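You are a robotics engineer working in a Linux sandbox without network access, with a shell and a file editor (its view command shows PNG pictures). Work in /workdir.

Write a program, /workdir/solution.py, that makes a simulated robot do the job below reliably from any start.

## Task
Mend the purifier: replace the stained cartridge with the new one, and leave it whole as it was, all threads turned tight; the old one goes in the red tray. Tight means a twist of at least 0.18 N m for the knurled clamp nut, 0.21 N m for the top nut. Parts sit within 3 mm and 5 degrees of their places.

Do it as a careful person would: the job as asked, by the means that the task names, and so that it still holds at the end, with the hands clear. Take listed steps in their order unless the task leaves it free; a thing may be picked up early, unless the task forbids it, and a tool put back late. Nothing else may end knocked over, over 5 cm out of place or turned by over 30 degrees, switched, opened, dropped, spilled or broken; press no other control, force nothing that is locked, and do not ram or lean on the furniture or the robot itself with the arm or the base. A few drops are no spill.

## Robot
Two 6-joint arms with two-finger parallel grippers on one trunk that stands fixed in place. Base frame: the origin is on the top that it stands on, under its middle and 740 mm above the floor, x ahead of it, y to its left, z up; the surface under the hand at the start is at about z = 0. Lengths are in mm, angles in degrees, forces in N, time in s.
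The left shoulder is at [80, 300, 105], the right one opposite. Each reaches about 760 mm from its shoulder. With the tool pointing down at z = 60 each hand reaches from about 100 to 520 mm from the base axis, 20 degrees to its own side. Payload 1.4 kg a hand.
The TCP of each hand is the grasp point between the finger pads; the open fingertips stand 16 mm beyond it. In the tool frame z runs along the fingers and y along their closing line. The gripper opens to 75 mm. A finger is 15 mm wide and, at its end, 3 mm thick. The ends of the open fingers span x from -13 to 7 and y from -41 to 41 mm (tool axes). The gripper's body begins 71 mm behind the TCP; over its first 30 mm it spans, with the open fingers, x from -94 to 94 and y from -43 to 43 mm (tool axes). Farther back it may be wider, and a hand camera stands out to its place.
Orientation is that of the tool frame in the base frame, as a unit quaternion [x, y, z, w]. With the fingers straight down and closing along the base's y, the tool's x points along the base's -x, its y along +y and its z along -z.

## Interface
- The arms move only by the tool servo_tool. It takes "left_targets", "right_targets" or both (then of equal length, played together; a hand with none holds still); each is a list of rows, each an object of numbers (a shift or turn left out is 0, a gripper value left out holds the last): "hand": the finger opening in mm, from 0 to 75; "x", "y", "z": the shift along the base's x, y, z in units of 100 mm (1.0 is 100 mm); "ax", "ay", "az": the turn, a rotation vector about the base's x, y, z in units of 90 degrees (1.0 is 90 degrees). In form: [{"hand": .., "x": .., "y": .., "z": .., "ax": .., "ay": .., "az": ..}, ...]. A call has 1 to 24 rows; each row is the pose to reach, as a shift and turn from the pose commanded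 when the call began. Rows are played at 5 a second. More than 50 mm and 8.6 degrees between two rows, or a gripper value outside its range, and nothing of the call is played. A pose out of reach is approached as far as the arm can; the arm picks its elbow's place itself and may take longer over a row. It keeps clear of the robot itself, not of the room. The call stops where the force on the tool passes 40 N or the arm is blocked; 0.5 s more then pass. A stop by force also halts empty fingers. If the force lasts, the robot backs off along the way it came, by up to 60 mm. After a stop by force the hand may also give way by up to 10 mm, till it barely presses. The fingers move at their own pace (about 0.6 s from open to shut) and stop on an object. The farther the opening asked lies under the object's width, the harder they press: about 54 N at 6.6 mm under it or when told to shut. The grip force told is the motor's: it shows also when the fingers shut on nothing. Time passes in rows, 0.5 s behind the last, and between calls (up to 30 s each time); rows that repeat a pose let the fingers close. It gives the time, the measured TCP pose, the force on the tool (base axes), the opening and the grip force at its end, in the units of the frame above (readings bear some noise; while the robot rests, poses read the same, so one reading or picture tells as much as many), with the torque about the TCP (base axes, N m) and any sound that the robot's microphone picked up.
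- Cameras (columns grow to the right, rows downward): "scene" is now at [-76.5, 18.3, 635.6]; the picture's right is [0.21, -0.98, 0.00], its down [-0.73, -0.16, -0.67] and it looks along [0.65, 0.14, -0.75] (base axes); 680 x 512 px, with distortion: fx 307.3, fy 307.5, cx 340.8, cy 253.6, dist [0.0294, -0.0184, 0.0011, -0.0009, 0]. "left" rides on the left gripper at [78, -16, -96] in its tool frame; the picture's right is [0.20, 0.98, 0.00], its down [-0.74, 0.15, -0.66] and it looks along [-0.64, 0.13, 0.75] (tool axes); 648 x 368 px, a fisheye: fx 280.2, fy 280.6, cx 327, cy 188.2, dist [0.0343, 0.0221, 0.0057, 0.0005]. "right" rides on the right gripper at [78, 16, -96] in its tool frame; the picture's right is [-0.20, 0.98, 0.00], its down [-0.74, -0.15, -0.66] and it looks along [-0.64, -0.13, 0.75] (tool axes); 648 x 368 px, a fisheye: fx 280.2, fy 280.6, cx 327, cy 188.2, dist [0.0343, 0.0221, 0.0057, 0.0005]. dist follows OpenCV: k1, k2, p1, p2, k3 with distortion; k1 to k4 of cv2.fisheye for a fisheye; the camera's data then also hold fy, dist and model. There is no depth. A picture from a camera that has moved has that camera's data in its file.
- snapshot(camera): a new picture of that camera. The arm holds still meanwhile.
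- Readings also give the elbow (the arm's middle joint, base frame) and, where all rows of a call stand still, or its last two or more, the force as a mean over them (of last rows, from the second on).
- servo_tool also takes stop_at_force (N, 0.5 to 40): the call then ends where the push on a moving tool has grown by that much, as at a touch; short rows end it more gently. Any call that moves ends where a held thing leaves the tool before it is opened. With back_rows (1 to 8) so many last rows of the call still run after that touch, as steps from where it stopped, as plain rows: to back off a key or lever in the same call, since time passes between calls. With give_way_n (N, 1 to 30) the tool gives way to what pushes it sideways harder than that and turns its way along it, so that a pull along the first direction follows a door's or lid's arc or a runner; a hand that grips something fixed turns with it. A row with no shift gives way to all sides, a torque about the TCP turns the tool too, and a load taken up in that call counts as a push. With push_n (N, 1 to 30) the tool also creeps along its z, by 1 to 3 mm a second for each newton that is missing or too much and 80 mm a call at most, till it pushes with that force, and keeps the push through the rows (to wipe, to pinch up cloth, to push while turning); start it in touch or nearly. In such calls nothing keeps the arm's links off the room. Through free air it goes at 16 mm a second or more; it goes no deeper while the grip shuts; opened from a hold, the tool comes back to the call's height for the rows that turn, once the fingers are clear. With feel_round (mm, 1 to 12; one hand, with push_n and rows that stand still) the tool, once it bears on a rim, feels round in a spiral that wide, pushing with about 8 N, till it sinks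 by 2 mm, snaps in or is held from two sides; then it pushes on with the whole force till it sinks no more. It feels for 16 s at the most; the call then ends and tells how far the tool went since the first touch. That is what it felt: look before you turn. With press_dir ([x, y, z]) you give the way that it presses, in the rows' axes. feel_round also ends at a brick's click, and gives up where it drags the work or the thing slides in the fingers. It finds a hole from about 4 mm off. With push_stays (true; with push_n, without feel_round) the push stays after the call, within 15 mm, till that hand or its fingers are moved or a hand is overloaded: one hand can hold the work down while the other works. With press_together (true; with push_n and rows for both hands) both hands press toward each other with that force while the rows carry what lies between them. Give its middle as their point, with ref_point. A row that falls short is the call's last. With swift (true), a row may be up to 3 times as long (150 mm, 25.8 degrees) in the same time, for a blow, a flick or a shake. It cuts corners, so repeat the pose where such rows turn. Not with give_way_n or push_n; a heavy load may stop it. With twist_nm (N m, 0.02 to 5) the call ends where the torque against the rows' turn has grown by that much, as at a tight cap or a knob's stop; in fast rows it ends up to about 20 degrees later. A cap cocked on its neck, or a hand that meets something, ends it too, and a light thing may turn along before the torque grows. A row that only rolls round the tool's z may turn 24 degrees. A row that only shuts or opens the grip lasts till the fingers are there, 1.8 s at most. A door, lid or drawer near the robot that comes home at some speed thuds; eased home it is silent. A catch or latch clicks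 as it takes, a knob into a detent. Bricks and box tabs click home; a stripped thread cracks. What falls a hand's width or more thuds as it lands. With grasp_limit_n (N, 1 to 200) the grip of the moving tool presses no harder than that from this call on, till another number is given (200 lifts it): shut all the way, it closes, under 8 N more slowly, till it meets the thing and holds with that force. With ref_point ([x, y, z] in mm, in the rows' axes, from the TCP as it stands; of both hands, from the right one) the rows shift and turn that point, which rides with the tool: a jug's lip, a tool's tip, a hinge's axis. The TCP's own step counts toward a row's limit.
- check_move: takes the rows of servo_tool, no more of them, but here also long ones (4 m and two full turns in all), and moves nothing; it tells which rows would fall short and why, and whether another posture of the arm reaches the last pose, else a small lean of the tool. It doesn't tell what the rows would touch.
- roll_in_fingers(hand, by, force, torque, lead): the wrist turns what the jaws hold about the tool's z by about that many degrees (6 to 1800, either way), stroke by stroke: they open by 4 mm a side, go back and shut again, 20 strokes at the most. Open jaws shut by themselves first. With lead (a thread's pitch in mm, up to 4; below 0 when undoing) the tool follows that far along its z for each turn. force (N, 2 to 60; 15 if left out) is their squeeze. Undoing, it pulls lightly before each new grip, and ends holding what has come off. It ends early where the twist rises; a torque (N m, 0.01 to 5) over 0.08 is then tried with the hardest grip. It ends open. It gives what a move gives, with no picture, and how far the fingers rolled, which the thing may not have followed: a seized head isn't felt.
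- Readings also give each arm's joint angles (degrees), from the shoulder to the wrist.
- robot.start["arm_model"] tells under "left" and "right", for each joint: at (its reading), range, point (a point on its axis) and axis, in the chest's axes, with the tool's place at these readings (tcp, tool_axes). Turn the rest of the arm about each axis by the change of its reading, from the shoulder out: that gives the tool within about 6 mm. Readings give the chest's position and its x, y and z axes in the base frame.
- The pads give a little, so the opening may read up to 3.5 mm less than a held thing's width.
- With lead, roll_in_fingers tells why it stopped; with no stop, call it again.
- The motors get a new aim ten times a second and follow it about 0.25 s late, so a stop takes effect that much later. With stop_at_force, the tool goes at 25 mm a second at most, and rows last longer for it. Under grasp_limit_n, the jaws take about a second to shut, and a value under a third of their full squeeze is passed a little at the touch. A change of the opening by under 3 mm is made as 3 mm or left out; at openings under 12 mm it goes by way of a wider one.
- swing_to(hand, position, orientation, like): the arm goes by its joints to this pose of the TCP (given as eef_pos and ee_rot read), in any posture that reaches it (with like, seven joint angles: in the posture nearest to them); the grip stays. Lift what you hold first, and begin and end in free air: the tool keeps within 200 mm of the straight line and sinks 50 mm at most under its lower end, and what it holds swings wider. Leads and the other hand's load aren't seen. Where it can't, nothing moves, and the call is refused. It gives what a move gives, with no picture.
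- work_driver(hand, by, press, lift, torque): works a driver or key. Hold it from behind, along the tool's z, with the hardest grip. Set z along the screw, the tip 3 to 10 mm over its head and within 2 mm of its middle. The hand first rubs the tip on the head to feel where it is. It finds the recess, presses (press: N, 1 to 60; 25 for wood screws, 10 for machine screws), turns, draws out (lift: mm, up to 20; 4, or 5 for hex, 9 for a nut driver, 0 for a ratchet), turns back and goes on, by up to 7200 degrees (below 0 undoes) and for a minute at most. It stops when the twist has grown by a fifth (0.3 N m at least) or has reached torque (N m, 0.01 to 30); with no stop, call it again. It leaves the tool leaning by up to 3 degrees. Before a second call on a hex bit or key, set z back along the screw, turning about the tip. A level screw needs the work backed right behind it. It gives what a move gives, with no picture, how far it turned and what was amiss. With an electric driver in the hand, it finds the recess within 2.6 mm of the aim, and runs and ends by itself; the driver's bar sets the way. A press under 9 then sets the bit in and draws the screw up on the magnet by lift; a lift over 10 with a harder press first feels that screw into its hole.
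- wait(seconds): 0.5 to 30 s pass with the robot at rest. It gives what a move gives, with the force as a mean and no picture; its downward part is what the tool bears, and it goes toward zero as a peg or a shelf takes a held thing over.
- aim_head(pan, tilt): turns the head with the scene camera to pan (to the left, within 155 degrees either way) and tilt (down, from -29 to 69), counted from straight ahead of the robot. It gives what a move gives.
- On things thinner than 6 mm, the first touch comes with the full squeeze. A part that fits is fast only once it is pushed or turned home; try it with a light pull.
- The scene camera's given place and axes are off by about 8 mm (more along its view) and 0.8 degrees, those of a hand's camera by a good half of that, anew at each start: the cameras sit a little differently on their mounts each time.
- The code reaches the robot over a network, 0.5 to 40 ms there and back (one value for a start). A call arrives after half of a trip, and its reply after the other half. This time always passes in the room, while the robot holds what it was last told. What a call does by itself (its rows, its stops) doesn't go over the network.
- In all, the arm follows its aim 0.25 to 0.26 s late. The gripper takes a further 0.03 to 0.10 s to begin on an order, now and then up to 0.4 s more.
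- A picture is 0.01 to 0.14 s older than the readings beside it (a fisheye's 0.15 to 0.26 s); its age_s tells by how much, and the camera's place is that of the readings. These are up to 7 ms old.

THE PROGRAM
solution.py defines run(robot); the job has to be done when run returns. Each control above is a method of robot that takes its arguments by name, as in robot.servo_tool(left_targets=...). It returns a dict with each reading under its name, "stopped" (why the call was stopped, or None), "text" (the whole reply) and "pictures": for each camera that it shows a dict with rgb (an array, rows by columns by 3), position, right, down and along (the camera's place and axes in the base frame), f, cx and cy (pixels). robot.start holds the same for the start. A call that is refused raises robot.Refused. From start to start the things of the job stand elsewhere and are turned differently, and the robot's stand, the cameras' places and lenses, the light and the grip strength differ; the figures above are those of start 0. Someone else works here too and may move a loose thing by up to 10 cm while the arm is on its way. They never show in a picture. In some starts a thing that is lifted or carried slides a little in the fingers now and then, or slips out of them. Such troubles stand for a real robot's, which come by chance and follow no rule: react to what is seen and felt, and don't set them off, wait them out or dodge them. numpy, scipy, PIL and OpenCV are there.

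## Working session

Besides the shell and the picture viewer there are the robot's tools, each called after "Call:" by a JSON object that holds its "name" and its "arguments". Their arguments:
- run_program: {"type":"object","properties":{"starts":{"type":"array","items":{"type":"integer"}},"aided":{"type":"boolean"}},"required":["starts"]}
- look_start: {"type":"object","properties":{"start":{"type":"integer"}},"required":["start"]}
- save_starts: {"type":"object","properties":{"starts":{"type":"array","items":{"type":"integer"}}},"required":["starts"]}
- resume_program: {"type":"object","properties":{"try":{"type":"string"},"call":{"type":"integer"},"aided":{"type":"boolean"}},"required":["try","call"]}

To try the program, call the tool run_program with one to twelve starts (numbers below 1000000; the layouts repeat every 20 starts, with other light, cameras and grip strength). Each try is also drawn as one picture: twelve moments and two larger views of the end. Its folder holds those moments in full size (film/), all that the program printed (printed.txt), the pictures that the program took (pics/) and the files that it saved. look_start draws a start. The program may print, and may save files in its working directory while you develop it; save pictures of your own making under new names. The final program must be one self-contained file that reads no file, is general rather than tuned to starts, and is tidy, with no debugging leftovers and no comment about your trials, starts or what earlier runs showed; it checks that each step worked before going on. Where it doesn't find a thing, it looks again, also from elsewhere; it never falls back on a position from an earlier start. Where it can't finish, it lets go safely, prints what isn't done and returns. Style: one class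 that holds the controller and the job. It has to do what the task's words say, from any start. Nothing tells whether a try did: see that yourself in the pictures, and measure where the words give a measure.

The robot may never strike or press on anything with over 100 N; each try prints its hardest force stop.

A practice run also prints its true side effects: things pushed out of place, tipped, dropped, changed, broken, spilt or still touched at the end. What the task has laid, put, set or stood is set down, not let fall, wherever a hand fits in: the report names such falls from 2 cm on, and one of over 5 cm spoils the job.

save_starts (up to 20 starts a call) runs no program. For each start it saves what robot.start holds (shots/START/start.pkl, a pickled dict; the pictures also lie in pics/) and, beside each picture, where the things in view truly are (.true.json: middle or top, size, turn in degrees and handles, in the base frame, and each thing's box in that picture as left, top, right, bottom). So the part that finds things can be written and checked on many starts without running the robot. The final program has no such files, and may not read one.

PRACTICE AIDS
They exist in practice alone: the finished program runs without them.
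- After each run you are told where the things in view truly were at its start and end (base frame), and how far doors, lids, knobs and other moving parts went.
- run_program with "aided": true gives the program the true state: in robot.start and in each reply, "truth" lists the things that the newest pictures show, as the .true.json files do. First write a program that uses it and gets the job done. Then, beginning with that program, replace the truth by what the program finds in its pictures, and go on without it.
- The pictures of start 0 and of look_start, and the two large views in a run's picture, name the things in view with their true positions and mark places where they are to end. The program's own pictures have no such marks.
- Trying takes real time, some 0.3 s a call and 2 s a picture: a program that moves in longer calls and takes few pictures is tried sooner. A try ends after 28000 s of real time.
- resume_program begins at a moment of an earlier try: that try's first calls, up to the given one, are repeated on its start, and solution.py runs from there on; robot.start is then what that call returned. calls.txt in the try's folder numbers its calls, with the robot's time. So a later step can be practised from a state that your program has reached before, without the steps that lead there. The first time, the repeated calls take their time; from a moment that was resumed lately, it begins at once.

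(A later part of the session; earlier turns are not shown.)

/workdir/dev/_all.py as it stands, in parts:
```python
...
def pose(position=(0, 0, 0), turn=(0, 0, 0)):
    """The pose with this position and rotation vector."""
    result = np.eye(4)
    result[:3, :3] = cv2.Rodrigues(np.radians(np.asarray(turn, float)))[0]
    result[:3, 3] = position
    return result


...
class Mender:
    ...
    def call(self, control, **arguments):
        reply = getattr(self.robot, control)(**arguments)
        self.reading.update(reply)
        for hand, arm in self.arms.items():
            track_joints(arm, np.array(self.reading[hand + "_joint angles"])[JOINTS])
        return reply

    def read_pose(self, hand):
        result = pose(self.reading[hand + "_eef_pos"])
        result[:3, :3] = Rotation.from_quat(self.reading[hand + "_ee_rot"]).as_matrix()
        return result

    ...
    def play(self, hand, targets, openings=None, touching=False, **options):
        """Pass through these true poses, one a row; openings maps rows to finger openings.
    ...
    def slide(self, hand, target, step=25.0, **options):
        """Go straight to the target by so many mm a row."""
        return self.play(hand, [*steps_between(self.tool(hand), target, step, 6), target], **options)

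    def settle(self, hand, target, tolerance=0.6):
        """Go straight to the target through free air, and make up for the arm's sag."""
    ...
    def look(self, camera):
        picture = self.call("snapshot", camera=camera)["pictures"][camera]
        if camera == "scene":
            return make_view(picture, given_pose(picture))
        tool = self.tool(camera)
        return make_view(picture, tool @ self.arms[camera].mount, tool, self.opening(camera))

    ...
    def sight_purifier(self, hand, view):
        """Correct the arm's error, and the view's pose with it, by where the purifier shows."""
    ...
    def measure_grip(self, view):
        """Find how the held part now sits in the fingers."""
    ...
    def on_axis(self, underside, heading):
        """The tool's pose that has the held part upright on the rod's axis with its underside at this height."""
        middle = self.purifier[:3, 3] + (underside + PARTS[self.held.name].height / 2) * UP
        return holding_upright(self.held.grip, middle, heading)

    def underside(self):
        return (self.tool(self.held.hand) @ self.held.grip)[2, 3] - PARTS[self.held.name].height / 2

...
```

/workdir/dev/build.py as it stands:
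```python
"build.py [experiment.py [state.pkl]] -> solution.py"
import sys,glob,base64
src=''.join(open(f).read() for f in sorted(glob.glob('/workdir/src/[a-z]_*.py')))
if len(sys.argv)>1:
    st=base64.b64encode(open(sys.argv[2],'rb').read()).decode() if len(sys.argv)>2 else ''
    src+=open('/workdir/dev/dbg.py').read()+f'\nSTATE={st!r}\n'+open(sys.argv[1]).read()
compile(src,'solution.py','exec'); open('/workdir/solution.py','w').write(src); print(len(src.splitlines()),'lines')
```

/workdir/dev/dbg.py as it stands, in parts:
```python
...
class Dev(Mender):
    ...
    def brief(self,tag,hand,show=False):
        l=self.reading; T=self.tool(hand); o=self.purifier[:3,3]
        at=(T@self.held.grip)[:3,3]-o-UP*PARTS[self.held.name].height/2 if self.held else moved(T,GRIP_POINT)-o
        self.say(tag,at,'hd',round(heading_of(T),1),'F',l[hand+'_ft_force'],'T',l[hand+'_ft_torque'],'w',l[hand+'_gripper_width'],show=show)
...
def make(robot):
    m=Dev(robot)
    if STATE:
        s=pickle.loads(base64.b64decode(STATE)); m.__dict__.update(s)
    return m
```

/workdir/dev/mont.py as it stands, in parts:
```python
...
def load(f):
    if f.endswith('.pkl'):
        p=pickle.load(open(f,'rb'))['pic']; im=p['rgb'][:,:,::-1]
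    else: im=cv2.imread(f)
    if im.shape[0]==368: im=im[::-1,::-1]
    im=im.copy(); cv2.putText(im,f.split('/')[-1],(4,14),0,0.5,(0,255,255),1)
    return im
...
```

View /workdir/pics/a.png

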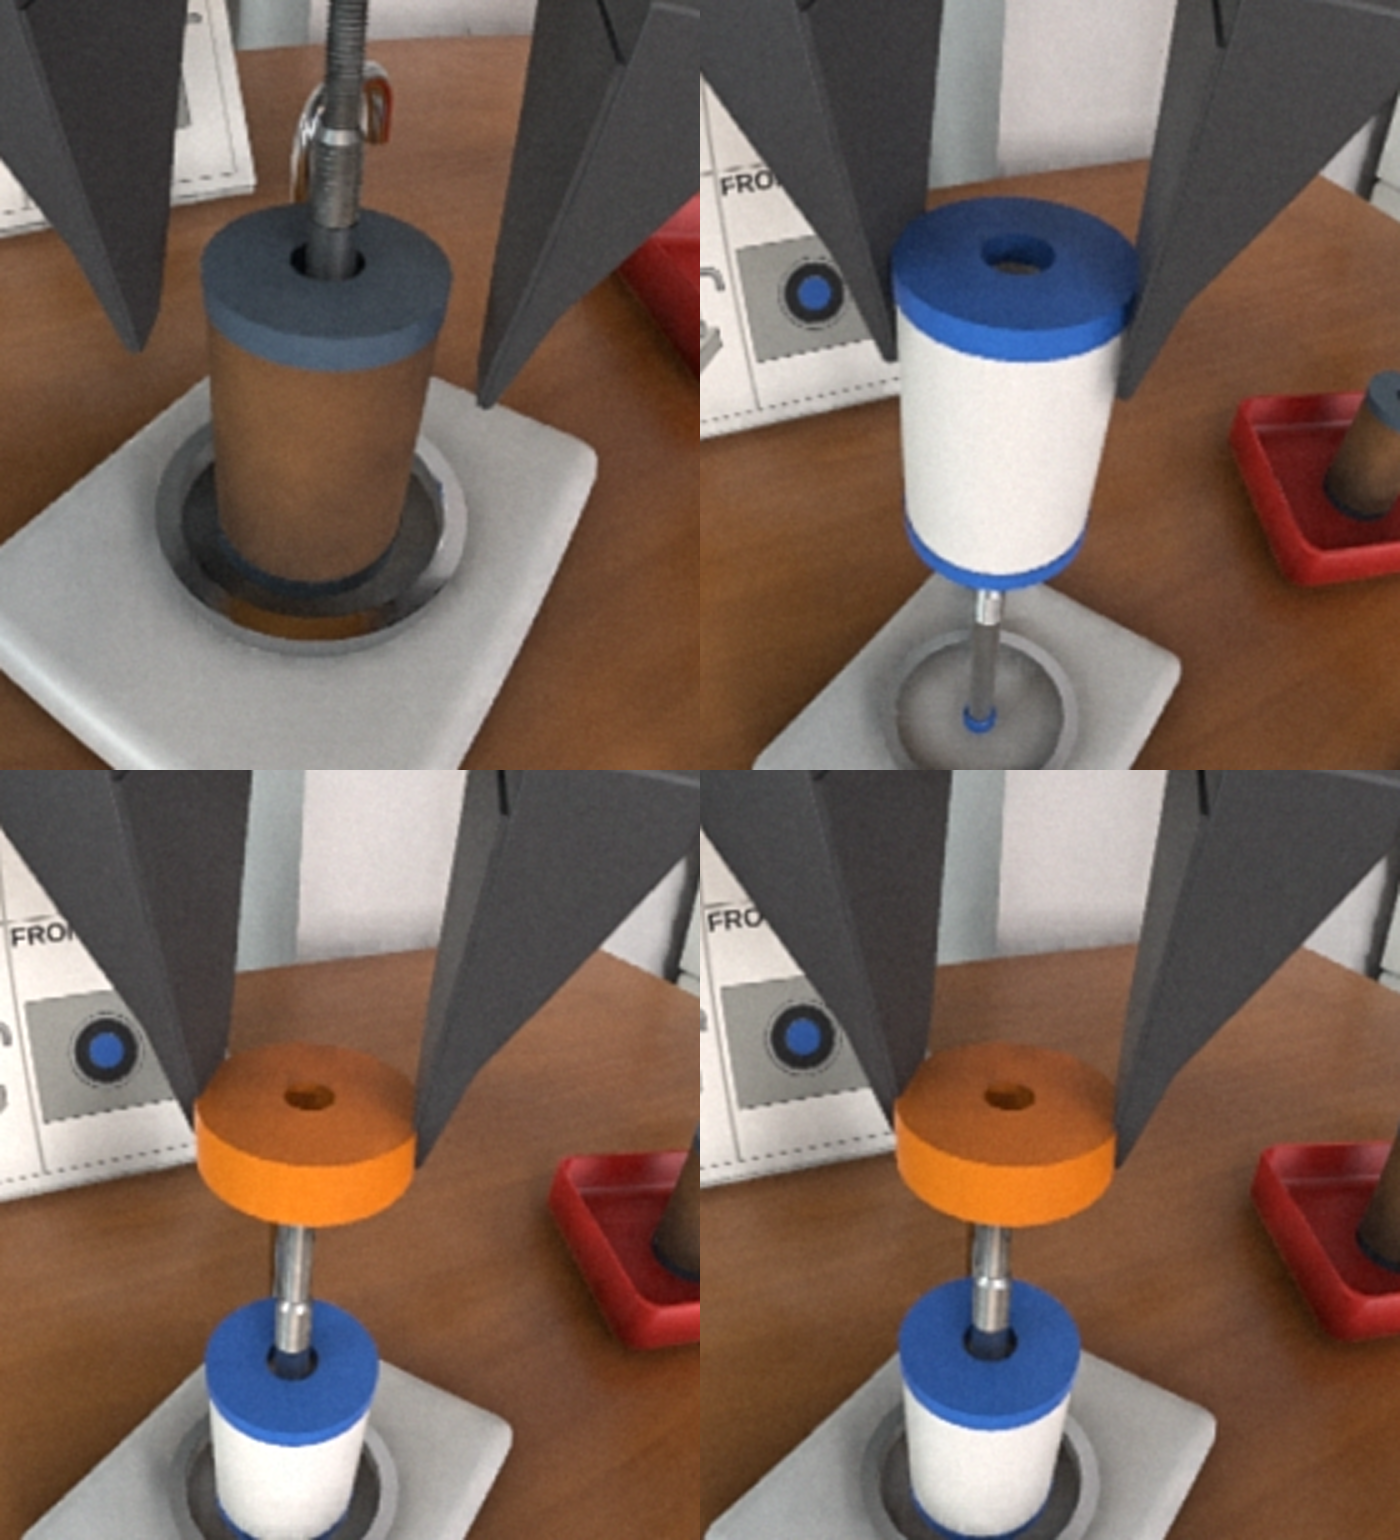

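View /workdir/runs/012_start0/film.png

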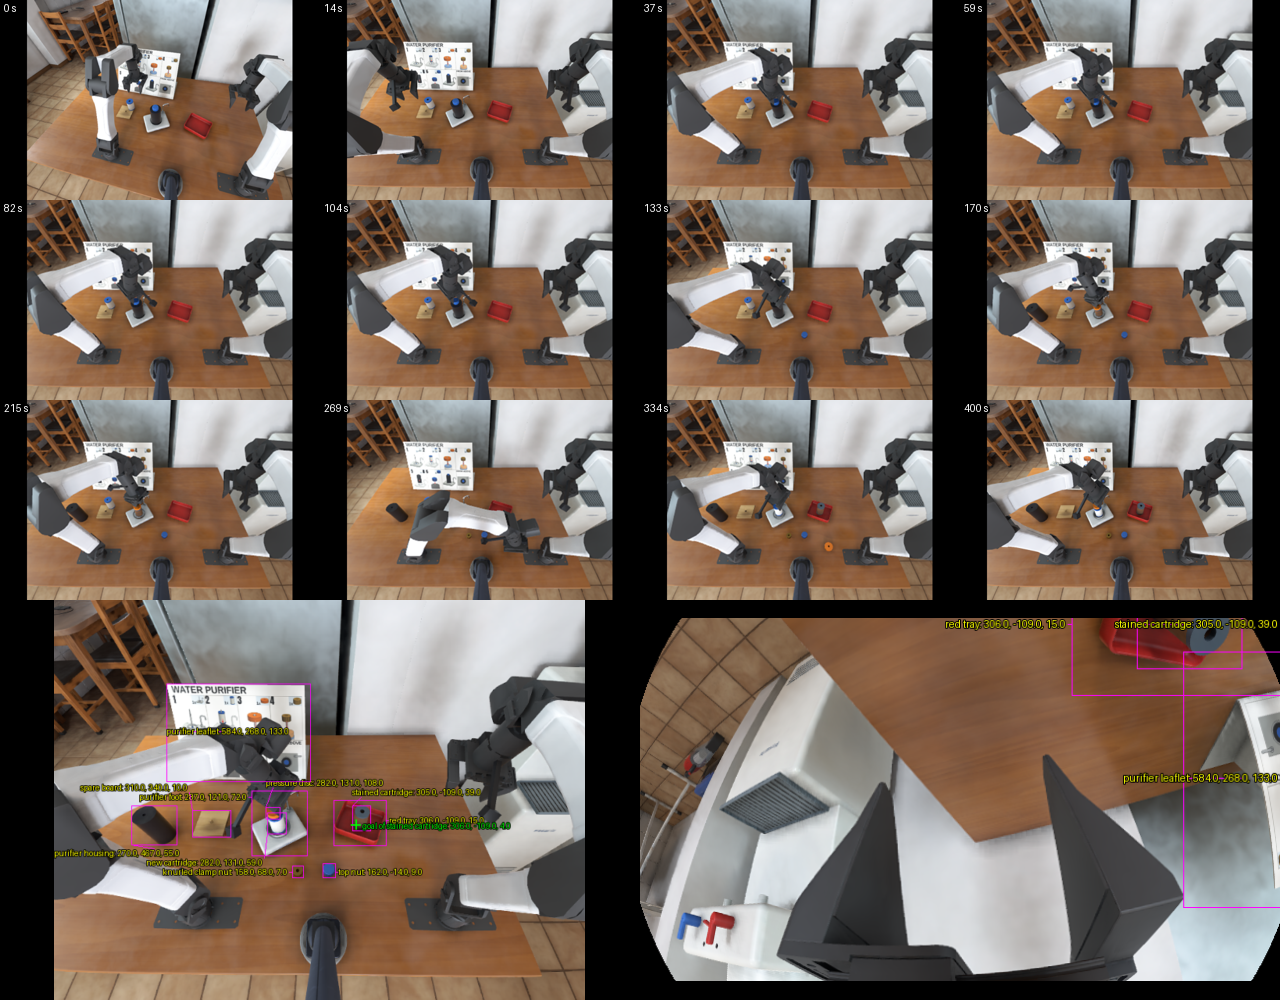

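```bash
cd /workdir/runs; cut -c1-190 012_start1/log.txt | grep -v "regrip\|  turn" | head -190
```

```text
[3 t4]   travel left [268.4 336.7 196.3] hd 10 pitch 16 miss [ 0.3 -1.2  1.7] w 74.9
[11 t10]   travel right [ 268.4 -336.7  196.3] hd -10 pitch 16 miss [-0.7  0.   1.2] w 74.9
[19 t13]   spot tray True [ 243.4 -299.9    0. ] ['0.96/0.71', '0.96/0.75']
[19 t13]   spot new cartridge True [273.  269.6  22.9] [-0.2  1.   0. ] ['0.70/0.78', '0.70/0.77', '0.70/0.76', '0.70/0.77']
[20 t17]   travel left [193.1  45.5 196. ] hd -62 pitch 21 miss [-1.   1.6 -1.6] w 60.2
[21 t17]   sight left True [-0.6 -6.1  3.3] [ 0.4 -4.8 -1.9] s0.95 n246
[23 t21]   travel left [268.4 336.7 196.3] hd 10 pitch 16 miss [-1.5 -0.6 -0.3] w 74.9
[24 t24]   travel right [ 188.1 -131.5  196.3] hd 53 pitch 16 miss [-0.6 -0.5  0.6] w 60.2
[25 t24]   sight right True [-2.4 -1.8 -1.1] [-1.8  0.  -0.2] s0.82 n220
[26 t26]   travel right [ 268.4 -336.7  196.3] hd -10 pitch 16 miss [-0.2 -0.8 -1.2] w 74.9
[26 t26] checkpoint survey
[27 t32]   travel left [269.1 291.8  77.1] hd -260 pitch -42 miss [-1.1  0.3  0.1] w 64.0
[28 t32]   spot new cartridge True [270.1 287.1  25. ] [-0.2  1.   0. ] ['0.91/0.87', '0.91/0.87', '0.91/0.88', '0.91/0.89']
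[32 t36]   spot new cartridge True [269.7 288.3  24.1] [-0.2  1.   0. ] ['0.88/0.77', '0.88/0.78', '0.88/0.77', '0.88/0.76']
[34 t38]   before shut new cartridge [ 20.3 362.2  26.3] hd -258.7 F [-0.6, -0.1, -0.4] T [-0.03, 0.02, 0.04] w 64.0
[35 t40]   shut [ 24.1 343.3 -10.7] hd -258.7 F [0.0, 1.5, 0.1] T [-0.01, 0.0, -0.08] w 38.1
[37 t42]   grip new cartridge True [ 0.1 -0.  -0.1] [-0.1  0.1 -0. ] s0.77 n130 w 38.1
[39 t49]   travel left [135.6  47.1 103.4] hd -58 pitch 46 miss [-0.6  2.7 -0.7] w 38.1
[40 t49]   grip new cartridge True [-0.3 -0.1  0.1] [-0.2  0.2  0.2] s0.77 n129 w 38.1
[42 t52]   press 2.3 [-103.8   91.1    2.5] hd -57.8 F [-0.4, 0.4, 1.5] T [0.09, -0.03, 0.01] w 38.1
[45 t58]   travel left [268.4 336.7 196.3] hd 10 pitch 16 miss [-0.1 -0.2  0.9] w 74.9
[46 t61]   travel right [243.6 -58.4 180.1] hd 53 pitch 20 miss [-0.   0.2 -0.6] w 54.1
[47 t61]   sight right True [ 0.1  1.8 -0.7] [-0.4  0.1 -0.3] s0.86 n184
[50 t64]   sight right True [ 0.3 -0.4 -0.3] [ 0.1  0.  -0.1] s0.78 n202
[51 t65]   before shut top nut [  0.2  -0.3 147.8] hd 52.8 F [0.4, 0.3, 0.1] T [0.02, 0.02, 0.01] w 54.1
[52 t66]   shut [ -0.7   0.7 133.6] hd 52.8 F [1.6, -0.9, -0.1] T [0.22, 0.44, 0.07] w 31.0
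[84 t150]   grip top nut True [ 0.9 -0.1  0.8] [ 0.2 -0.1 -0.1] s0.97 n33 w 31.0
[84 t150] checkpoint off top nut
[85 t153]   travel right [ 376.2 -182.7   55.3] hd 36 pitch 20 miss [ 0.5 -0.6  0.9] w 31.0
[86 t153]   grip top nut True [ 0.3  0.  -0.1] [ 0.2 -0.4 -0.1] s1.00 n34 w 31.0
[90 t158]   press -3.3 [ 134.7 -124.2   -3.2] hd 35.3 F [-0.4, 1.1, 2.4] T [-0.08, 0.0, -0.03] w 31.0
[92 t160] checkpoint parked top nut
[92 t160] parked top nut [ 380.6 -179.7    5.8] wall 362
[93 t164]   travel right [243.6 -58.4 172.1] hd 53 pitch 20 miss [ 2.  -0.8  1.8] w 74.9
[94 t164]   sight right True [-2.2  2.4 -0.2] [ 0.2 -0.4 -0.9] s0.76 n168
[97 t166]   sight right True [ 0.9  0.2 -1. ] [ 0.2 -0.1 -0.9] s0.72 n245
[98 t167]   before shut housing [  0.1  -0.4 115.7] hd 52.6 F [0.2, -0.4, 0.0] T [-0.02, 0.01, -0.01] w 74.9
[99 t168]   shut [ 0.4 -0.4 24.2] hd 52.7 F [0.9, 1.2, 2.9] T [-0.08, 0.04, -0.03] w 57.3
[101 t172]   grip housing True [ 0.1 -0.1 -0.3] [-0.2  0.4 -0.2] s0.81 n169 w 57.3
[101 t172] checkpoint off housing
[102 t177]   travel right [ 257.2 -496.9  148.3] hd -45 pitch 20 miss [-0.9  2.1 -0.1] w 57.3
[103 t177]   grip housing True [-0.4  0.2  0.3] [-0.  -0.4  0.1] s0.81 n168 w 57.3
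[106 t181]   press 0.7 [  14.  -445.3    0.7] hd -45.0 F [0.7, 0.7, 1.4] T [0.01, 0.08, -0.03] w 57.3
[108 t184] checkpoint parked housing
[108 t184] parked housing [ 259.9 -500.7   55.7] wall 408
[109 t188]   travel right [243.6 -58.4 172.1] hd 53 pitch 20 miss [1.  0.2 0.3] w 47.7
[110 t188]   sight right True [-0.2  2.  -0.4] [ 0.1 -0.1 -0.6] s0.73 n233
[113 t190]   sight right True [ 1.6 -0.4  0. ] [ 0.1 -0.1 -0.5] s0.74 n344
[116 t194]   before shut clamp nut [ -0.1   0.2 118.9] hd 52.9 F [-0.3, -0.5, -0.3] T [0.02, 0.01, -0.01] w 47.7
[117 t195]   shut [  0.4  -0.2 106.7] hd 52.8 F [-0.1, -0.8, -0.3] T [-0.02, -0.22, -0.02] w 25.0
[149 t280]   grip clamp nut True [ 0.8 -0.2 -2.3] [-0.2  0.3  0.1] s0.91 n59 w 25.0
[149 t280] checkpoint off clamp nut
[150 t284]   travel right [ 415.3 -299.7   54.4] hd 0 pitch 20 miss [-0.3  0.2  1.4] w 25.0
[151 t284]   grip clamp nut True [-0.2 -0.   0.3] [-0.  -1.1  0. ] s0.97 n63 w 25.0
[156 t290]   press -3.8 [ 175.2 -244.6   -3.8] hd 0.0 F [1.6, 1.6, 5.7] T [-0.05, 0.12, 0.01] w 25.0
[158 t292] checkpoint parked clamp nut
[158 t292] parked clamp nut [ 421.1 -300.     3.2] wall 660
[159 t296]   travel right [243.6 -58.4 172.1] hd 53 pitch 20 miss [0.9 0.6 0.6] w 61.8
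[160 t296]   sight right True [-0.4  2.1 -0.7] [ 0.  -0.3 -0.6] s0.81 n237
[163 t298]   sight right True [ 0.2  0.  -0.7] [ 0.1  0.  -0.5] s0.76 n357
[165 t301]   before shut disc [  0.1  -0.  106.4] hd 53.1 F [0.1, -0.4, 0.0] T [-0.02, -0.02, 0.04] w 61.8
[166 t302]   shut [-0.7 -0.6 93.1] hd 53.0 F [-0.5, 0.3, -0.4] T [-0.03, 0.0, -0.03] w 38.7
[168 t304]   grip disc True [1.2 0.  0.5] [-0.4  0.8  0.1] s0.85 n76 w 38.7
[168 t304] checkpoint off disc
[169 t309]   travel right [ 355.2 -418.    49.5] hd -22 pitch 20 miss [ 0.7 -0.   0.8] w 38.7
[170 t309]   grip disc True [-0.6 -0.1  0.4] [ 0.2  0.1 -0.1] s0.66 n59 w 38.7
[174 t313]   press 0.5 [ 115.1 -365.5    0.6] hd -21.5 F [0.5, 0.2, 1.0] T [-0.03, 0.03, -0.01] w 38.7
[176 t315] checkpoint parked disc
[176 t315] parked disc [ 361.  -420.9    6.6] wall 697
[177 t320]   travel right [243.6 -58.4 172.1] hd 53 pitch 20 miss [ 0.8 -0.2  2.6] w 64.6
[178 t320]   sight right True [0.2 1.2 0.1] [ 0.1 -0.1 -0.6] s0.79 n209
[182 t324]   sight right True [ 0.4 -0.3 -0.9] [ 0.   0.1 -0.4] s0.71 n333
[185 t327]   before shut old cartridge [ 1.2 -0.1 80.9] hd 52.7 F [-0.4, 0.1, 1.1] T [0.0, -0.03, 0.01] w 64.6
[186 t328]   shut [ 0.9 -0.3 24.9] hd 52.6 F [0.3, 0.7, 0.8] T [0.02, -0.05, 0.02] w 41.0
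[188 t331]   grip old cartridge True [-0.5  0.4 -1.1] [-0.9  1.3  0.4] s0.75 n157 w 41.0
[188 t331] checkpoint off old cartridge
[190 t337]   travel right [ 240.7 -297.1  122.1] hd -45 pitch 21 miss [-0.5 -0.2 -0.5] w 41.0
[191 t337]   grip old cartridge True [-0.3 -0.   0.3] [ 0.1 -0.2 -0. ] s0.80 n167 w 41.0
[191 t337]   spot tray True [ 238.9 -306.2    0. ] ['0.94/0.88', '0.64/0.42', '0.64/0.42']
[193 t340]   press 1.0 [  -8.1 -251.4    5.1] hd -44.7 F [1.1, 1.2, 2.3] T [0.01, 0.08, -0.02] w 41.0
[195 t343] checkpoint parked old cartridge
[195 t343] parked old cartridge [ 237.9 -306.8   40.1] wall 745
[196 t345]   travel right [ 268.4 -336.7  196.3] hd -10 pitch 16 miss [0.4 0.1 0.8] w 74.9
[197 t348]   travel left [141.   39.3 110.6] hd -73 pitch 20 miss [ 0.7 -0.3  0. ] w 64.0
[198 t348]   spot new cartridge True [163.1  91.1  38.7] [0. 0. 1.] ['0.92/0.95', '0.16/0.19']
[200 t352]   travel left [159.9  93.2 111.7] hd -34 pitch 19 miss [-1.  -0.4 -0.5] w 64.0
[201 t352]   spot new cartridge True [160.3  92.   37.8] [0. 0. 1.] ['0.93/0.95', '0.93/0.95', '0.19/0.19']
[205 t356]   spot new cartridge True [160.8  90.4  37.3] [0. 0. 1.] ['0.94/0.97', '0.94/0.98', '0.26/0.19', '0.23/0.25']
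[207 t358]   before shut new cartridge [-84.7 145.5  58.7] hd -33.9 F [-0.1, 0.6, -0.9] T [0.01, -0.04, 0.01] w 64.0
[208 t360]   shut [-84.2 144.6   3.2] hd -33.5 F [0.6, 0.0, -0.4] T [-0.04, 0.0, -0.01] w 41.0
[210 t362]   grip new cartridge True [-0.9  0.4 -0.6] [-0.4  1.8  0.2] s0.95 n193 w 41.0
[211 t364]   travel left [244.1 -52.1 220.6] hd -63 pitch 22 miss [-0.9 -1.  -0.3] w 41.0
[212 t364]   grip new cartridge True [ 0.1 -0.  -0. ] [0. 0. 0.] s0.94 n191 w 41.0
[212 t364]   sight left True [-2.3 -1.6 -2.9] [ 0.5 -0.1 -1.4] s0.83 n114
[216 t367]   grip new cartridge True [ 0. -0. -0.] [-0.  0.  0.] s0.93 n188 w 41.0
[216 t367]   sight left True [-0.1 -0.  -0.5] [ 0.1 -0.1 -0.6] s0.88 n125
[219 t370]   aligned 148 [ -0.3   0.6 149.3] hd -62.3 F [-0.1, 0.0, -1.3] T [0.01, 0.03, -0.02] w 41.0
[220 t372]   sink 137 True [  0.7  -0.5 135.1] hd -62.2 F [0.2, -0.6, 0.3] T [0.03, 0.0, 0.0] w 41.0
[221 t375]   sink 43 True [ 0.4 -1.2 42.7] hd -62.3 F [0.8, -1.3, -0.5] T [0.03, 0.03, 0.01] w 41.0
[222 t375]   grip new cartridge True [ 0.1  0.  -0. ] [-0.  -0.1 -0. ] s0.91 n183 w 41.0
[222 t375]   sight left True [-1.   4.2 -1.7] [-0.2 -0.2 -1.1] s0.92 n207
[226 t378]   grip new cartridge True [ 0.1 -0.   0. ] [ 0.  -0.1 -0.1] s0.91 n184 w 41.0
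[226 t378]   sight left True [1.1 0.4 0.2] [-0.  -0.1 -0.1] s0.91 n217
[230 t381]   grip new cartridge True [-0.  0.  0.] [ 0.   0.  -0.1] s0.90 n181 w 41.0
[230 t381]   sight left True [ 0.2  0.3 -0.1] [-0. -0. -0.] s0.92 n221
[231 t382]   aligned 35 [ 0.1  0.1 35.1] hd -62.3 F [-1.6, 1.7, -1.7] T [-0.04, -0.04, 0.02] w 41.0
[232 t384]   sink 24 False [ 0.5 -2.7 31.8] hd -62.4 F [0.7, -0.2, 2.1] T [0.0, 0.05, -0.02] w 41.0
[234 t384]   grip new cartridge True [-1.3  0.   0.2] [-0.1  2.2  0. ] s0.92 n188 w 41.0
[234 t384]   sight left True [-0.   0.2 -0. ] [ 0. -0. -0.] s0.94 n220
[237 t387]   grip new cartridge True [-0.   0.  -0.1] [-0.   0.3  0. ] s0.92 n187 w 41.0
[237 t387]   sight left True [-0.4 -0.  -0.4] [ 0.   0.  -0.1] s0.93 n222
[240 t390]   aligned 35 [ 0.7  0.  36.9] hd -62.1 F [1.9, -2.2, -1.0] T [0.06, 0.02, -0.01] w 41.0
[241 t391]   sink 24 False [ 1.  -2.1 31.9] hd -62.1 F [-0.8, -0.5, 2.8] T [0.0, 0.03, -0.01] w 41.0
[243 t392]   grip new cartridge True [-1.2  0.   0.2] [-0.2  2.   0. ] s0.90 n186 w 41.0
[243 t392]   sight left True [-0.5 -0.   0. ] [-0.1  0.  -0.2] s0.93 n218
[246 t394]   grip new cartridge True [ 0.  0. -0.] [ 0. -0. -0.] s0.92 n190 w 41.0
[246 t394]   sight left True [-0.3  0.  -0.2] [ 0.1 -0.  -0.1] s0.94 n224
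[247 t396]   aligned 35 [ 0.  -0.3 35. ] hd -62.3 F [0.6, -1.5, -0.7] T [0.01, 0.0, 0.01] w 41.0
[248 t397]   sink 24 False [ 0.2 -1.8 31.8] hd -62.5 F [-1.0, -0.9, 2.4] T [0.06, 0.04, 0.02] w 41.0
[250 t398]   grip new cartridge True [-0.9  0.   0.1] [-0.   1.5 -0. ] s0.92 n189 w 41.0
[250 t398]   sight left True [-0.   0.1 -0. ] [-0.   0.  -0.1] s0.94 n216
[253 t400]   grip new cartridge True [-0.1 -0.   0.1] [-0.1  0.1 -0. ] s0.89 n185 w 41.0
[253 t400]   sight left True [ 0.2  0.2 -0.2] [-0.  -0.1 -0. ] s0.93 n221
[254 t401]   aligned 35 [ 0.3 -0.  35. ] hd -62.2 F [-0.2, -0.2, -0.8] T [0.0, 0.03, 0.0] w 41.0
[255 t403]   sink 24 False [ 0.4 -0.4 31.8] hd -62.0 F [-0.4, 0.3, 3.2] T [0.12, 0.09, 0.05] w 41.0
[257 t404]   grip new cartridge True [-0.5  0.   0. ] [-0.   0.8 -0. ] s0.91 n189 w 41.0
[257 t404]   sight left True [0.1 0.1 0.2] [-0.1  0.  -0.1] s0.93 n213
[261 t407]   grip new cartridge True [-0.  0. -0.] [ 0.1  0.1 -0. ] s0.93 n192 w 41.0
[261 t407]   sight left True [ 0.1  0.2 -0.3] [-0.1  0.  -0.1] s0.94 n218
[263 t409]   aligned 35 [-0.3 -0.  34.8] hd -62.5 F [-1.9, 3.2, -2.7] T [-0.02, -0.02, -0.03] w 41.0
[264 t410]   sink 24 False [-0.  -0.7 31.8] hd -62.6 F [-0.1, 0.4, 1.8] T [0.08, 0.08, 0.01] w 41.0
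[265 t411] Traceback (most recent call last):
  File "solution.py", line 1461, in run
    m.put_on(name); m.checkpoint('on '+name); m.say('on',name,f'wall {time.time()-t:.0f}',show=True)
    ~~~~~~~~^^^^^^
  File "solution.py", line 1372, in put_on
    self.thread_on(name, heading)
    ~~~~~~~~~~~~~~^^^^^^^^^^^^^^^
  File "solution.py", line 1349, in thread_on
    raise RuntimeError(f"the {name} doesn't go on the rod")
RuntimeError: the new cartridge doesn't go on the rod
```

```bash
cd /workdir/runs; cut -c1-190 012_start1/log.txt | grep "regrip\|  turn" | head -32; echo; cut -c1-190 012_start4/log.txt | tail -14; echo;  cut -c1-190 012_start6/log.txt | grep "  turn" | head -30;  cut -c1-190 012_start6/log.txt | tail -62 | grep -v "  grip.*\[-\?0\.[01]\? "
```

```text
[53 t67]   turn 80 h133.8 (8,) None [ -0.2  -0.8 134.1] hd -227.1 F [-0.2, 0.8, -4.8] T [-0.13, 0.03, 0.01] w 30.7
[54 t70]   regrip [  0.4  -0.  134.4] hd -27.4 F [0.1, -0.6, -0.3] T [0.09, -0.06, -0.04] w 31.0
[55 t73]   turn 241 h134.3 (8,) None [ -0.9  -0.2 134.3] hd -226.9 F [-1.0, -0.7, -6.5] T [0.19, -0.31, 0.03] w 31.0
[56 t76]   regrip [  0.7  -0.4 134.8] hd -27.2 F [-0.2, -2.2, 0.3] T [0.28, -0.13, 0.01] w 30.7
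[57 t78]   turn 401 h134.7 (8,) None [ -0.6  -0.6 135.3] hd -226.7 F [-2.8, -0.9, -5.9] T [0.29, -0.42, -0.04] w 30.7
[58 t82]   regrip [  0.1  -0.8 135.2] hd -27.6 F [-0.2, -1.8, -0.4] T [0.3, -0.11, 0.02] w 30.7
[59 t84]   turn 561 h135.2 (8,) None [  0.4  -1.6 135.6] hd -226.9 F [-2.4, -0.3, -6.1] T [0.23, -0.44, 0.01] w 30.7
[60 t87]   regrip [ -0.3  -0.7 135. ] hd -27.5 F [-1.7, -1.6, 0.3] T [0.33, -0.17, -0.01] w 30.7
[61 t90]   turn 722 h135.6 (8,) None [  1.6  -2.2 136. ] hd -226.8 F [-0.3, 1.7, 0.0] T [0.24, -0.43, -0.02] w 30.7
[62 t93]   regrip [ -0.4  -1.2 135.7] hd -27.4 F [1.0, -0.4, 0.5] T [-0.12, 0.12, -0.01] w 31.0
[63 t95]   turn 882 h136.0 (8,) None [  1.3  -2.9 136. ] hd -226.9 F [-2.9, -1.0, -6.8] T [0.2, -0.45, -0.01] w 31.0
[64 t98]   regrip [ -0.3  -1.2 136.1] hd -27.4 F [0.0, -0.9, -0.6] T [-0.03, 0.05, 0.01] w 30.7
[65 t101]   turn 1042 h136.5 (8,) None [  1.2  -3.2 136.5] hd -226.9 F [-1.9, -1.2, -5.5] T [0.24, -0.47, 0.03] w 30.7
[66 t104]   regrip [  0.   -1.6 136.5] hd -27.5 F [-0.9, -1.1, -0.5] T [0.03, 0.01, 0.03] w 31.0
[67 t106]   turn 1203 h136.9 (8,) None [  0.9  -2.3 137.3] hd -226.9 F [-2.2, -0.7, -4.2] T [0.26, -0.51, -0.02] w 31.0
[68 t109]   regrip [  0.3  -1.7 136.6] hd -27.0 F [0.5, -0.3, 0.1] T [0.03, 0.05, 0.03] w 30.7
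[69 t112]   turn 1363 h137.4 (8,) None [  0.5  -3.  136.9] hd -227.0 F [-2.9, -1.7, -7.3] T [0.16, -0.4, 0.06] w 30.7
[70 t115]   regrip [ -0.3  -1.4 137.3] hd -27.4 F [-0.7, -0.4, 0.3] T [-0.03, 0.04, -0.03] w 31.0
[71 t117]   turn 1523 h137.8 (8,) None [  1.3  -2.4 137.8] hd -226.9 F [-4.1, -3.5, -7.4] T [0.27, -0.49, 0.01] w 30.7
[72 t121]   regrip [ -0.4  -1.4 138.1] hd -27.3 F [-1.2, -0.7, -0.6] T [0.06, 0.02, 0.03] w 30.7
[73 t123]   turn 1684 h138.3 (8,) None [  1.4  -3.6 138.5] hd -227.0 F [-2.2, -1.6, -6.5] T [0.25, -0.38, -0.01] w 30.7
[74 t126]   regrip [  0.2  -1.6 138.6] hd -27.6 F [0.2, -0.6, -0.6] T [-0.02, 0.08, 0.03] w 30.7
[75 t129]   turn 1844 h138.7 (8,) None [  1.1  -2.7 139. ] hd -226.9 F [-4.3, -2.0, -6.3] T [0.3, -0.46, -0.02] w 30.7
[76 t132]   regrip [ -0.1  -1.6 138.7] hd -27.5 F [0.2, 0.0, 0.5] T [0.06, 0.0, 0.04] w 30.7
[77 t134]   turn 2004 h139.2 (8,) None [  1.9  -3.  139.2] hd -226.9 F [-5.0, -3.1, -7.0] T [0.24, -0.54, -0.06] w 30.7
[78 t138]   regrip [ -0.2  -1.5 138.6] hd -27.3 F [-0.5, 0.0, 0.4] T [0.0, 0.01, 0.02] w 31.0
[79 t140]   turn 2164 h139.6 (8,) None [  0.9  -3.4 138.8] hd -227.2 F [-2.2, -2.4, -7.6] T [0.29, -0.24, 0.07] w 31.0
[80 t143]   regrip [ -0.5  -1.7 139. ] hd -27.2 F [0.6, 1.5, -0.1] T [-0.41, 0.36, 0.0] w 31.0
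[81 t146]   turn 2324 h140.1 (8,) None [ -0.4  -1.1 147.4] hd -227.4 F [-0.4, -0.6, -1.3] T [-0.01, 0.01, 0.0] w 31.0
[118 t196]   turn 80 h107.0 (8,) None [  0.3  -2.7 106.6] hd -226.9 F [-2.2, -0.8, -6.7] T [0.18, -0.35, -0.05] w 24.6
[119 t200]   regrip [  0.3  -0.  108.1] hd -26.9 F [-0.7, -1.1, -0.9] T [0.11, -0.02, 0.02] w 24.0
[120 t202]   turn 241 h107.6 (8,) None [ -0.5  -2.1 108.4] hd -226.7 F [-3.2, -2.2, -5.1] T [0.05, -0.51, -0.02] w 23.4

    ~~~~~~~~~~~~^^^^^^^^^^^^^
  File "solution.py", line 1218, in pick_up
    if self.take(name, plan):
       ~~~~~~~~~^^^^^^^^^^^^
  File "solution.py", line 1149, in take
    self.measure_grip(self.look(hand))
    ~~~~~~~~~~~~~~~~~^^^^^^^^^^^^^^^^^
  File "solution.py", line 1408, in measure_grip
    a=view.tool@self.held.grip; ok=Mender.measure_grip(self,view); b=view.tool@self.held.grip
                                   ~~~~~~~~~~~~~~~~~~~^^^^^^^^^^^
  File "solution.py", line 894, in measure_grip
    raise RuntimeError(f"the {held.name} slipped out of the fingers")
RuntimeError: the new cartridge slipped out of the fingers


[36 t39]   turn 72 h133.5 (8,) None [ -1.3  -0.2 134. ] hd 20.6 F [1.0, 2.1, -5.6] T [0.03, 0.2, -0.07] w 30.7
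[38 t44]   turn 217 h133.9 (8,) None [ -1.2   0.1 134.3] hd 20.9 F [-0.4, 1.9, -7.2] T [-0.26, -0.16, 0.01] w 30.7
[40 t50]   turn 361 h134.3 (8,) None [ -2.5  -0.7 134.3] hd 20.5 F [-0.4, 0.7, -6.1] T [-0.11, -0.02, -0.04] w 30.7
[42 t55]   turn 505 h134.7 (8,) None [ -2.9  -0.8 134.6] hd 20.8 F [0.4, 2.9, -8.1] T [-0.43, -0.01, -0.04] w 30.7
[44 t60]   turn 649 h135.1 (8,) None [ -2.9  -0.3 134.3] hd 20.4 F [-1.0, 0.8, -8.5] T [-0.04, 0.0, -0.01] w 30.7
[46 t65]   turn 793 h135.5 (8,) None [ -3.4  -0.9 134.4] hd 20.5 F [0.8, 1.2, -5.1] T [-0.13, 0.06, -0.04] w 30.7
[48 t71]   turn 937 h135.9 (8,) None [ -3.3  -0.8 134.6] hd 20.6 F [0.6, 2.5, -6.7] T [-0.35, 0.06, 0.01] w 31.0
[50 t76]   turn 1082 h136.3 (8,) None [ -4.2  -1.3 135.6] hd 20.7 F [-0.6, 2.4, -6.4] T [-0.4, -0.02, -0.03] w 30.7
[52 t81]   turn 1226 h136.7 (8,) None [ -4.1  -1.7 136.1] hd 20.8 F [0.2, 1.6, -6.1] T [-0.48, -0.04, -0.02] w 30.4
[54 t86]   turn 1370 h137.1 (8,) None [ -3.7  -0.4 135.9] hd 20.7 F [-0.7, 1.1, -7.2] T [-0.26, -0.04, -0.05] w 30.4
[56 t92]   turn 1514 h137.5 (8,) None [ -4.8  -1.2 137.1] hd 20.4 F [0.1, 2.3, -7.0] T [-0.32, -0.03, -0.03] w 30.7
[58 t97]   turn 1659 h137.9 (8,) None [ -4.4  -1.2 136.6] hd 20.6 F [0.1, 1.8, -8.2] T [-0.32, -0.03, 0.0] w 31.0
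[60 t102]   turn 1803 h138.3 (8,) None [ -4.   -1.4 137.9] hd 20.8 F [-0.9, 1.1, -5.6] T [-0.3, -0.19, 0.0] w 30.7
[62 t107]   turn 1947 h138.7 (8,) None [ -4.1  -1.1 138.4] hd 20.8 F [-0.1, 1.9, -7.9] T [-0.37, -0.01, -0.03] w 30.4
[64 t112]   turn 2092 h139.1 (8,) None [ -4.5  -0.8 138.4] hd 20.7 F [0.0, 0.9, -5.1] T [-0.25, 0.11, -0.03] w 30.4
[66 t118]   turn 2236 h139.5 (8,) None [  0.1   1.6 145.9] hd 20.4 F [0.3, 1.2, -1.4] T [-0.01, -0.02, -0.02] w 30.7
[105 t170]   turn 80 h106.4 (8,) None [ -2.5  -0.1 107.4] hd 28.7 F [-0.7, 1.9, -6.2] T [-0.37, -0.07, -0.02] w 23.2
[107 t176]   turn 240 h106.9 (8,) None [ -2.7   0.1 107.6] hd 28.4 F [0.5, -2.3, -4.1] T [0.18, 0.23, -0.01] w 24.9
[109 t181]   turn 401 h107.5 (8,) None [ -4.2  -0.8 107.5] hd 28.7 F [0.9, 1.8, -8.5] T [-0.39, 0.15, 0.0] w 23.2
[111 t187]   turn 561 h108.0 (8,) None [ -3.8  -0.7 108.1] hd 28.5 F [-0.5, 1.1, -5.0] T [-0.26, 0.07, -0.05] w 24.9
[113 t193]   turn 721 h108.6 (8,) None [ -4.4  -1.  108.8] hd 28.6 F [-0.9, 1.6, -7.2] T [-0.43, 0.01, -0.01] w 23.2
[115 t198]   turn 881 h109.2 (8,) None [ -4.1  -0.7 109.3] hd 28.7 F [-1.0, 1.6, -7.6] T [-0.22, 0.03, -0.08] w 24.9
[117 t204]   turn 1041 h109.7 (8,) None [ -4.   -0.6 109.7] hd 28.7 F [-0.7, 2.3, -5.7] T [-0.47, 0.09, 0.02] w 23.2
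[119 t210]   turn 1202 h110.3 (8,) None [ -4.   -0.2 110.5] hd 28.5 F [-0.2, 0.0, -7.3] T [0.0, 0.24, -0.04] w 24.9
[121 t215]   turn 1362 h110.8 (8,) None [ -4.1  -0.5 111. ] hd 28.8 F [-0.4, 2.5, -8.9] T [-0.48, 0.13, -0.04] w 23.2
[123 t221]   turn 1522 h111.4 (8,) None [ -4.6  -0.2 111.8] hd 28.5 F [0.7, 0.6, -7.0] T [-0.05, 0.25, -0.1] w 24.6
[125 t226]   turn 1682 h111.9 (8,) None [ -4.4  -0.8 112.6] hd 28.6 F [0.5, 0.5, -5.6] T [-0.11, 0.15, -0.02] w 23.2
[127 t232]   turn 1843 h112.5 (8,) None [ -3.9  -0.  112.5] hd 28.8 F [0.4, 2.3, -5.9] T [-0.3, -0.05, -0.03] w 24.9
[129 t238]   turn 2003 h113.1 (8,) None [ -4.2  -0.7 113.3] hd 28.8 F [0.3, -0.2, -5.3] T [-0.42, -0.02, 0.0] w 23.2
[131 t243]   turn 2163 h113.6 (8,) None [ -3.2  -0.1 114.4] hd 28.5 F [-1.2, 1.8, -6.4] T [-0.33, -0.03, -0.02] w 24.9
[175 t305]   grip old cartridge True [ 0.  -0.  -0.1] [ 0.2  0.1 -0.1] s0.85 n177 w 40.9
[175 t305]   spot tray True [ 223.2 -161.2    0. ] ['0.96/0.92', '0.96/0.92', '0.61/0.45']
[178 t309]   press 3.3 [  17.3 -278.1    7.3] hd -84.9 F [1.2, -1.9, -0.4] T [0.09, 0.02, -0.04] w 40.9
[180 t312] checkpoint parked old cartridge
[180 t312] parked old cartridge [ 223.3 -162.3   42.3] wall 754
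[181 t317]   travel left [253.6 330.6 110.1] hd -52 pitch 20 miss [-0.4 -0.4 -1.6] w 63.8
[182 t317]   spot new cartridge True [252.4 318.4  43. ] [0. 0. 1.] ['0.87/0.92', '0.87/0.92', '0.33/0.26', '0.33/0.27']
[187 t322]   spot new cartridge True [252.8 317.7  43.1] [0. 0. 1.] ['0.87/0.88', '0.37/0.38', '0.36/0.22']
[187 t322]   before shut new cartridge [ 46.7 202.2  63.6] hd -52.0 F [0.3, 0.0, -0.4] T [-0.02, 0.0, -0.01] w 63.8
[188 t324]   shut [ 46.2 202.3   7. ] hd -52.1 F [-0.7, 0.9, 0.6] T [-0.02, -0.01, 0.02] w 39.7
[190 t326]   grip new cartridge True [ 0.9 -0.2  0.9] [ 0.4  1.8 -0.2] s0.94 n184 w 39.7
[192 t332]   travel left [200.9 117.9 219. ] hd -22 pitch 22 miss [1.3 0.3 0.6] w 39.7
[193 t332]   grip new cartridge True [ 0.1 -0.1 -0.2] [ 0.2  0.5 -0.1] s0.86 n166 w 39.7
[193 t332]   sight left True [ 0.1 -0.7  0.1] [-0.  -0.  -0.3] s0.90 n139
[197 t335]   sight left True [-0.1 -0.1 -0. ] [ 0.   0.1 -0.2] s0.85 n141
[201 t338]   sight left True [0.3 0.2 0.2] [ 0.1 -0.  -0.1] s0.89 n147
[204 t341]   aligned 148 [  0.2  -0.1 147.6] hd -21.6 F [0.4, 0.0, -1.8] T [0.05, -0.01, 0.03] w 39.7
[205 t343]   sink 137 True [  0.5  -0.8 138.6] hd -21.5 F [-0.5, -1.4, -0.9] T [0.0, -0.01, -0.04] w 39.7
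[206 t346]   sink 43 True [ 0.1 -0.3 44.8] hd -21.2 F [0.4, -0.8, 0.0] T [0.02, -0.01, 0.02] w 39.7
[207 t346]   sight left True [-0.4  0.5 -0.3] [-0.  -0.2 -0.7] s0.92 n212
[211 t349]   sight left True [ 0.1  0.3 -0.2] [-0.1 -0.  -0.2] s0.90 n223
[213 t351]   aligned 35 [ 0.1 -0.1 35. ] hd -21.6 F [-1.2, 0.0, -2.5] T [0.02, -0.03, 0.02] w 39.7
[214 t352]   sink 24 False [ 0.7 -1.4 32.3] hd -22.0 F [-0.9, -0.2, 3.1] T [0.06, 0.06, 0.0] w 39.4
[216 t353]   grip new cartridge True [-0.5  0.2  0. ] [-0.5  1.2  0.2] s0.86 n166 w 39.4
[216 t353]   sight left True [ 0.2  0.8 -0.5] [ 0.  0. -0.] s0.92 n222
[219 t355]   sight left True [ 0.2 -0.2  0.2] [-0.1 -0.  -0.2] s0.91 n223
[219 t355]   aligned 35 [ 0.  -0.2 34.9] hd -21.6 F [0.0, 0.9, -1.6] T [0.01, 0.06, -0.01] w 39.7
[220 t357]   sink 24 False [ 1.5 -1.6 32. ] hd -21.5 F [-0.7, 1.4, 6.2] T [0.0, 0.05, -0.03] w 39.4
[222 t358]   grip new cartridge True [-1.5  0.4  0.2] [-0.5  2.3  0.2] s0.91 n175 w 39.4
[222 t358]   sight left True [ 0.2 -0.   0.1] [-0.1 -0.  -0. ] s0.91 n223
[226 t361]   sight left True [-0.2  0.  -0.2] [ 0.1 -0.  -0.1] s0.92 n228
[229 t364]   aligned 35 [-0.7 -0.2 35.6] hd -21.8 F [1.9, -0.5, -1.0] T [-0.04, 0.02, -0.05] w 39.4
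[230 t366]   sink 24 False [ 1.4 -0.6 31.9] hd -21.7 F [-0.7, 0.0, 4.2] T [0.06, 0.09, -0.01] w 39.1
[232 t367]   sight left True [0.1 0.1 0.5] [-0.  -0.  -0.1] s0.91 n220
[236 t370]   sight left True [ 0.2  0.5 -0.7] [ 0.1  0.  -0. ] s0.91 n226
[239 t373]   aligned 35 [-0.4 -0.4 35.4] hd -21.7 F [0.5, 0.1, -1.0] T [0.03, 0.04, -0.02] w 39.1
[240 t375]   sink 24 False [ 1.3 -1.3 32.1] hd -21.8 F [-1.0, 0.4, 3.4] T [0.06, 0.13, 0.01] w 38.9
[242 t376]   sight left True [ 0.   0.2 -0.2] [-0.   0.  -0.1] s0.93 n222
[246 t379]   sight left True [ 0.4 -0.  -0.1] [ 0.  -0.1 -0. ] s0.93 n228
[246 t379]   aligned 35 [-0.1  0.  34.7] hd -21.7 F [0.1, 0.3, -1.6] T [-0.01, 0.02, 0.01] w 38.9
[247 t381]   sink 24 False [ 1.6 -1.2 31.9] hd -21.7 F [-1.1, 2.0, 6.4] T [0.05, 0.09, -0.03] w 38.6
[248 t382] Traceback (most recent call last):
  File "solution.py", line 1461, in run
    m.put_on(name); m.checkpoint('on '+name); m.say('on',name,f'wall {time.time()-t:.0f}',show=True)
    ~~~~~~~~^^^^^^
  File "solution.py", line 1372, in put_on
    self.thread_on(name, heading)
    ~~~~~~~~~~~~~~^^^^^^^^^^^^^^^
  File "solution.py", line 1349, in thread_on
    raise RuntimeError(f"the {name} doesn't go on the rod")
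RuntimeError: the new cartridge doesn't go on the rod
```

```bash
cd /workdir/dev; python - <<'E'
s=open('build.py').read()
s=s.replace("""    st=base64.b64encode(open(sys.argv[2],'rb').read()).decode() if len(sys.argv)>2 else ''
""","""    st=''
    if len(sys.argv)>2:
        d=pickle.load(open(sys.argv[2],'rb')); d=d.get('state',d); st=base64.b64encode(pickle.dumps(d)).decode()
""").replace("import sys,glob,base64","import sys,glob,base64,pickle")
open('build.py','w').write(s)
E
cat > r3.py <<'E'
import traceback
def run(robot):
    m=make(robot); hand=m.held.hand; heading=-62.3; gate=31.8
    def shifted(z,d): return pose([d[0],d[1],0])@m.on_axis(z,heading)
    for method in ('feel','circle','peck'):
        for k in range(4):
            off=1.2*np.array([np.cos(k*np.pi/2+.5),np.sin(k*np.pi/2+.5)])
            m.slide(hand,m.on_axis(38,heading),3,touching=True)
            v=m.look(hand); m.measure_grip(v); m.sight_purifier(hand,v)
            m.settle(hand,shifted(34,off),.5); t0=m.reading['clock']; m.brief(f'{method} {k} start',hand,show=True)
            if method=='feel':
                r=m.call('servo_tool',**{hand+'_targets':[{}]*3},push_n=8,feel_round=3,press_dir=[0,0,-1]); m.aims[hand]=m.read_pose(hand)
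                print(r['text'][:400] if k==0 else [ (a,b) for a,b in r.items() if not a.startswith(('left_','right_','chest','head','text','left j','right j'))])
            elif method=='circle':
                for rad in (0,1,1.8,2.6,3.4):
                    pts=[off+rad*np.array([np.cos(a),np.sin(a)]) for a in np.linspace(0,2*np.pi,11 if rad else 2)]
                    m.play(hand,[shifted(gate-3,p) for p in pts],touching=True); m.brief(f'   r{rad}',hand)
                    if m.underside()<gate-1.5: break
            else:
                for ring,rad in enumerate((0.8,1.5,2.2)):
                    pts=[off+rad*np.array([np.cos(a),np.sin(a)]) for a in np.linspace(0,2*np.pi,8,endpoint=False)+ring*.4]
                    m.play(hand,[shifted(z,p) for p in pts for z in (gate,gate-3,gate-3)],touching=True); m.brief(f'   r{rad}',hand)
                    if m.underside()<gate-1.5: break
            m.brief(f'   end {m.reading["clock"]-t0:.0f}s',hand,show=True)
E
python build.py r3.py ../runs/012_start1/v230.pkl; sed -n 228,232p ../runs/012_start1/calls.txt; cut -c1-200 ../runs/012_start4/log.txt | tail -28 | head -10
```

```text
1469 lines
228 380.0 s servo_tool
229 380.9 s servo_tool
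230 380.9 s snapshot
231 382.1 s servo_tool
232 383.6 s servo_tool
[179 t310]   grip old cartridge True [-0.1  0.1  0.1] [-0.  -0.1 -0. ] s0.83 n160 w 39.2
[179 t310]   spot tray True [ 309.2 -306.9    0. ] ['0.97/0.86', '0.97/0.86', '0.97/0.87']
[181 t313]   press 2.6 [ -68.5 -268.6    6.7] hd -1.0 F [0.2, 1.0, 2.9] T [-0.04, 0.07, -0.05] w 39.2
[183 t316] checkpoint parked old cartridge
[183 t316] parked old cartridge [ 309.2 -305.9   41.7] wall 719
[184 t318]   travel right [ 268.4 -336.8  196.3] hd -10 pitch 16 miss [-0.2  0.5  0.6] w 75.0
[185 t320]   travel left [336.3 167.7 109.2] hd -25 pitch 32 miss [ 0.4 -1.2  0.3] w 64.1
[186 t320]   spot new cartridge True [337.8 160.2  44. ] [0. 0. 1.] ['0.94/0.95', '0.94/0.94', '0.29/0.23', '0.21/0.26']
[191 t324]   spot new cartridge True [338.5 159.8  44.3] [0. 0. 1.] ['0.84/0.88', '0.84/0.90', '0.21/0.28', '0.17/0.23']
[192 t326]   before shut new cartridge [-39.3 196.7  65.3] hd -25.6 F [1.5, -1.3, 0.8] T [0.04, 0.02, 0.03] w 64.1
```

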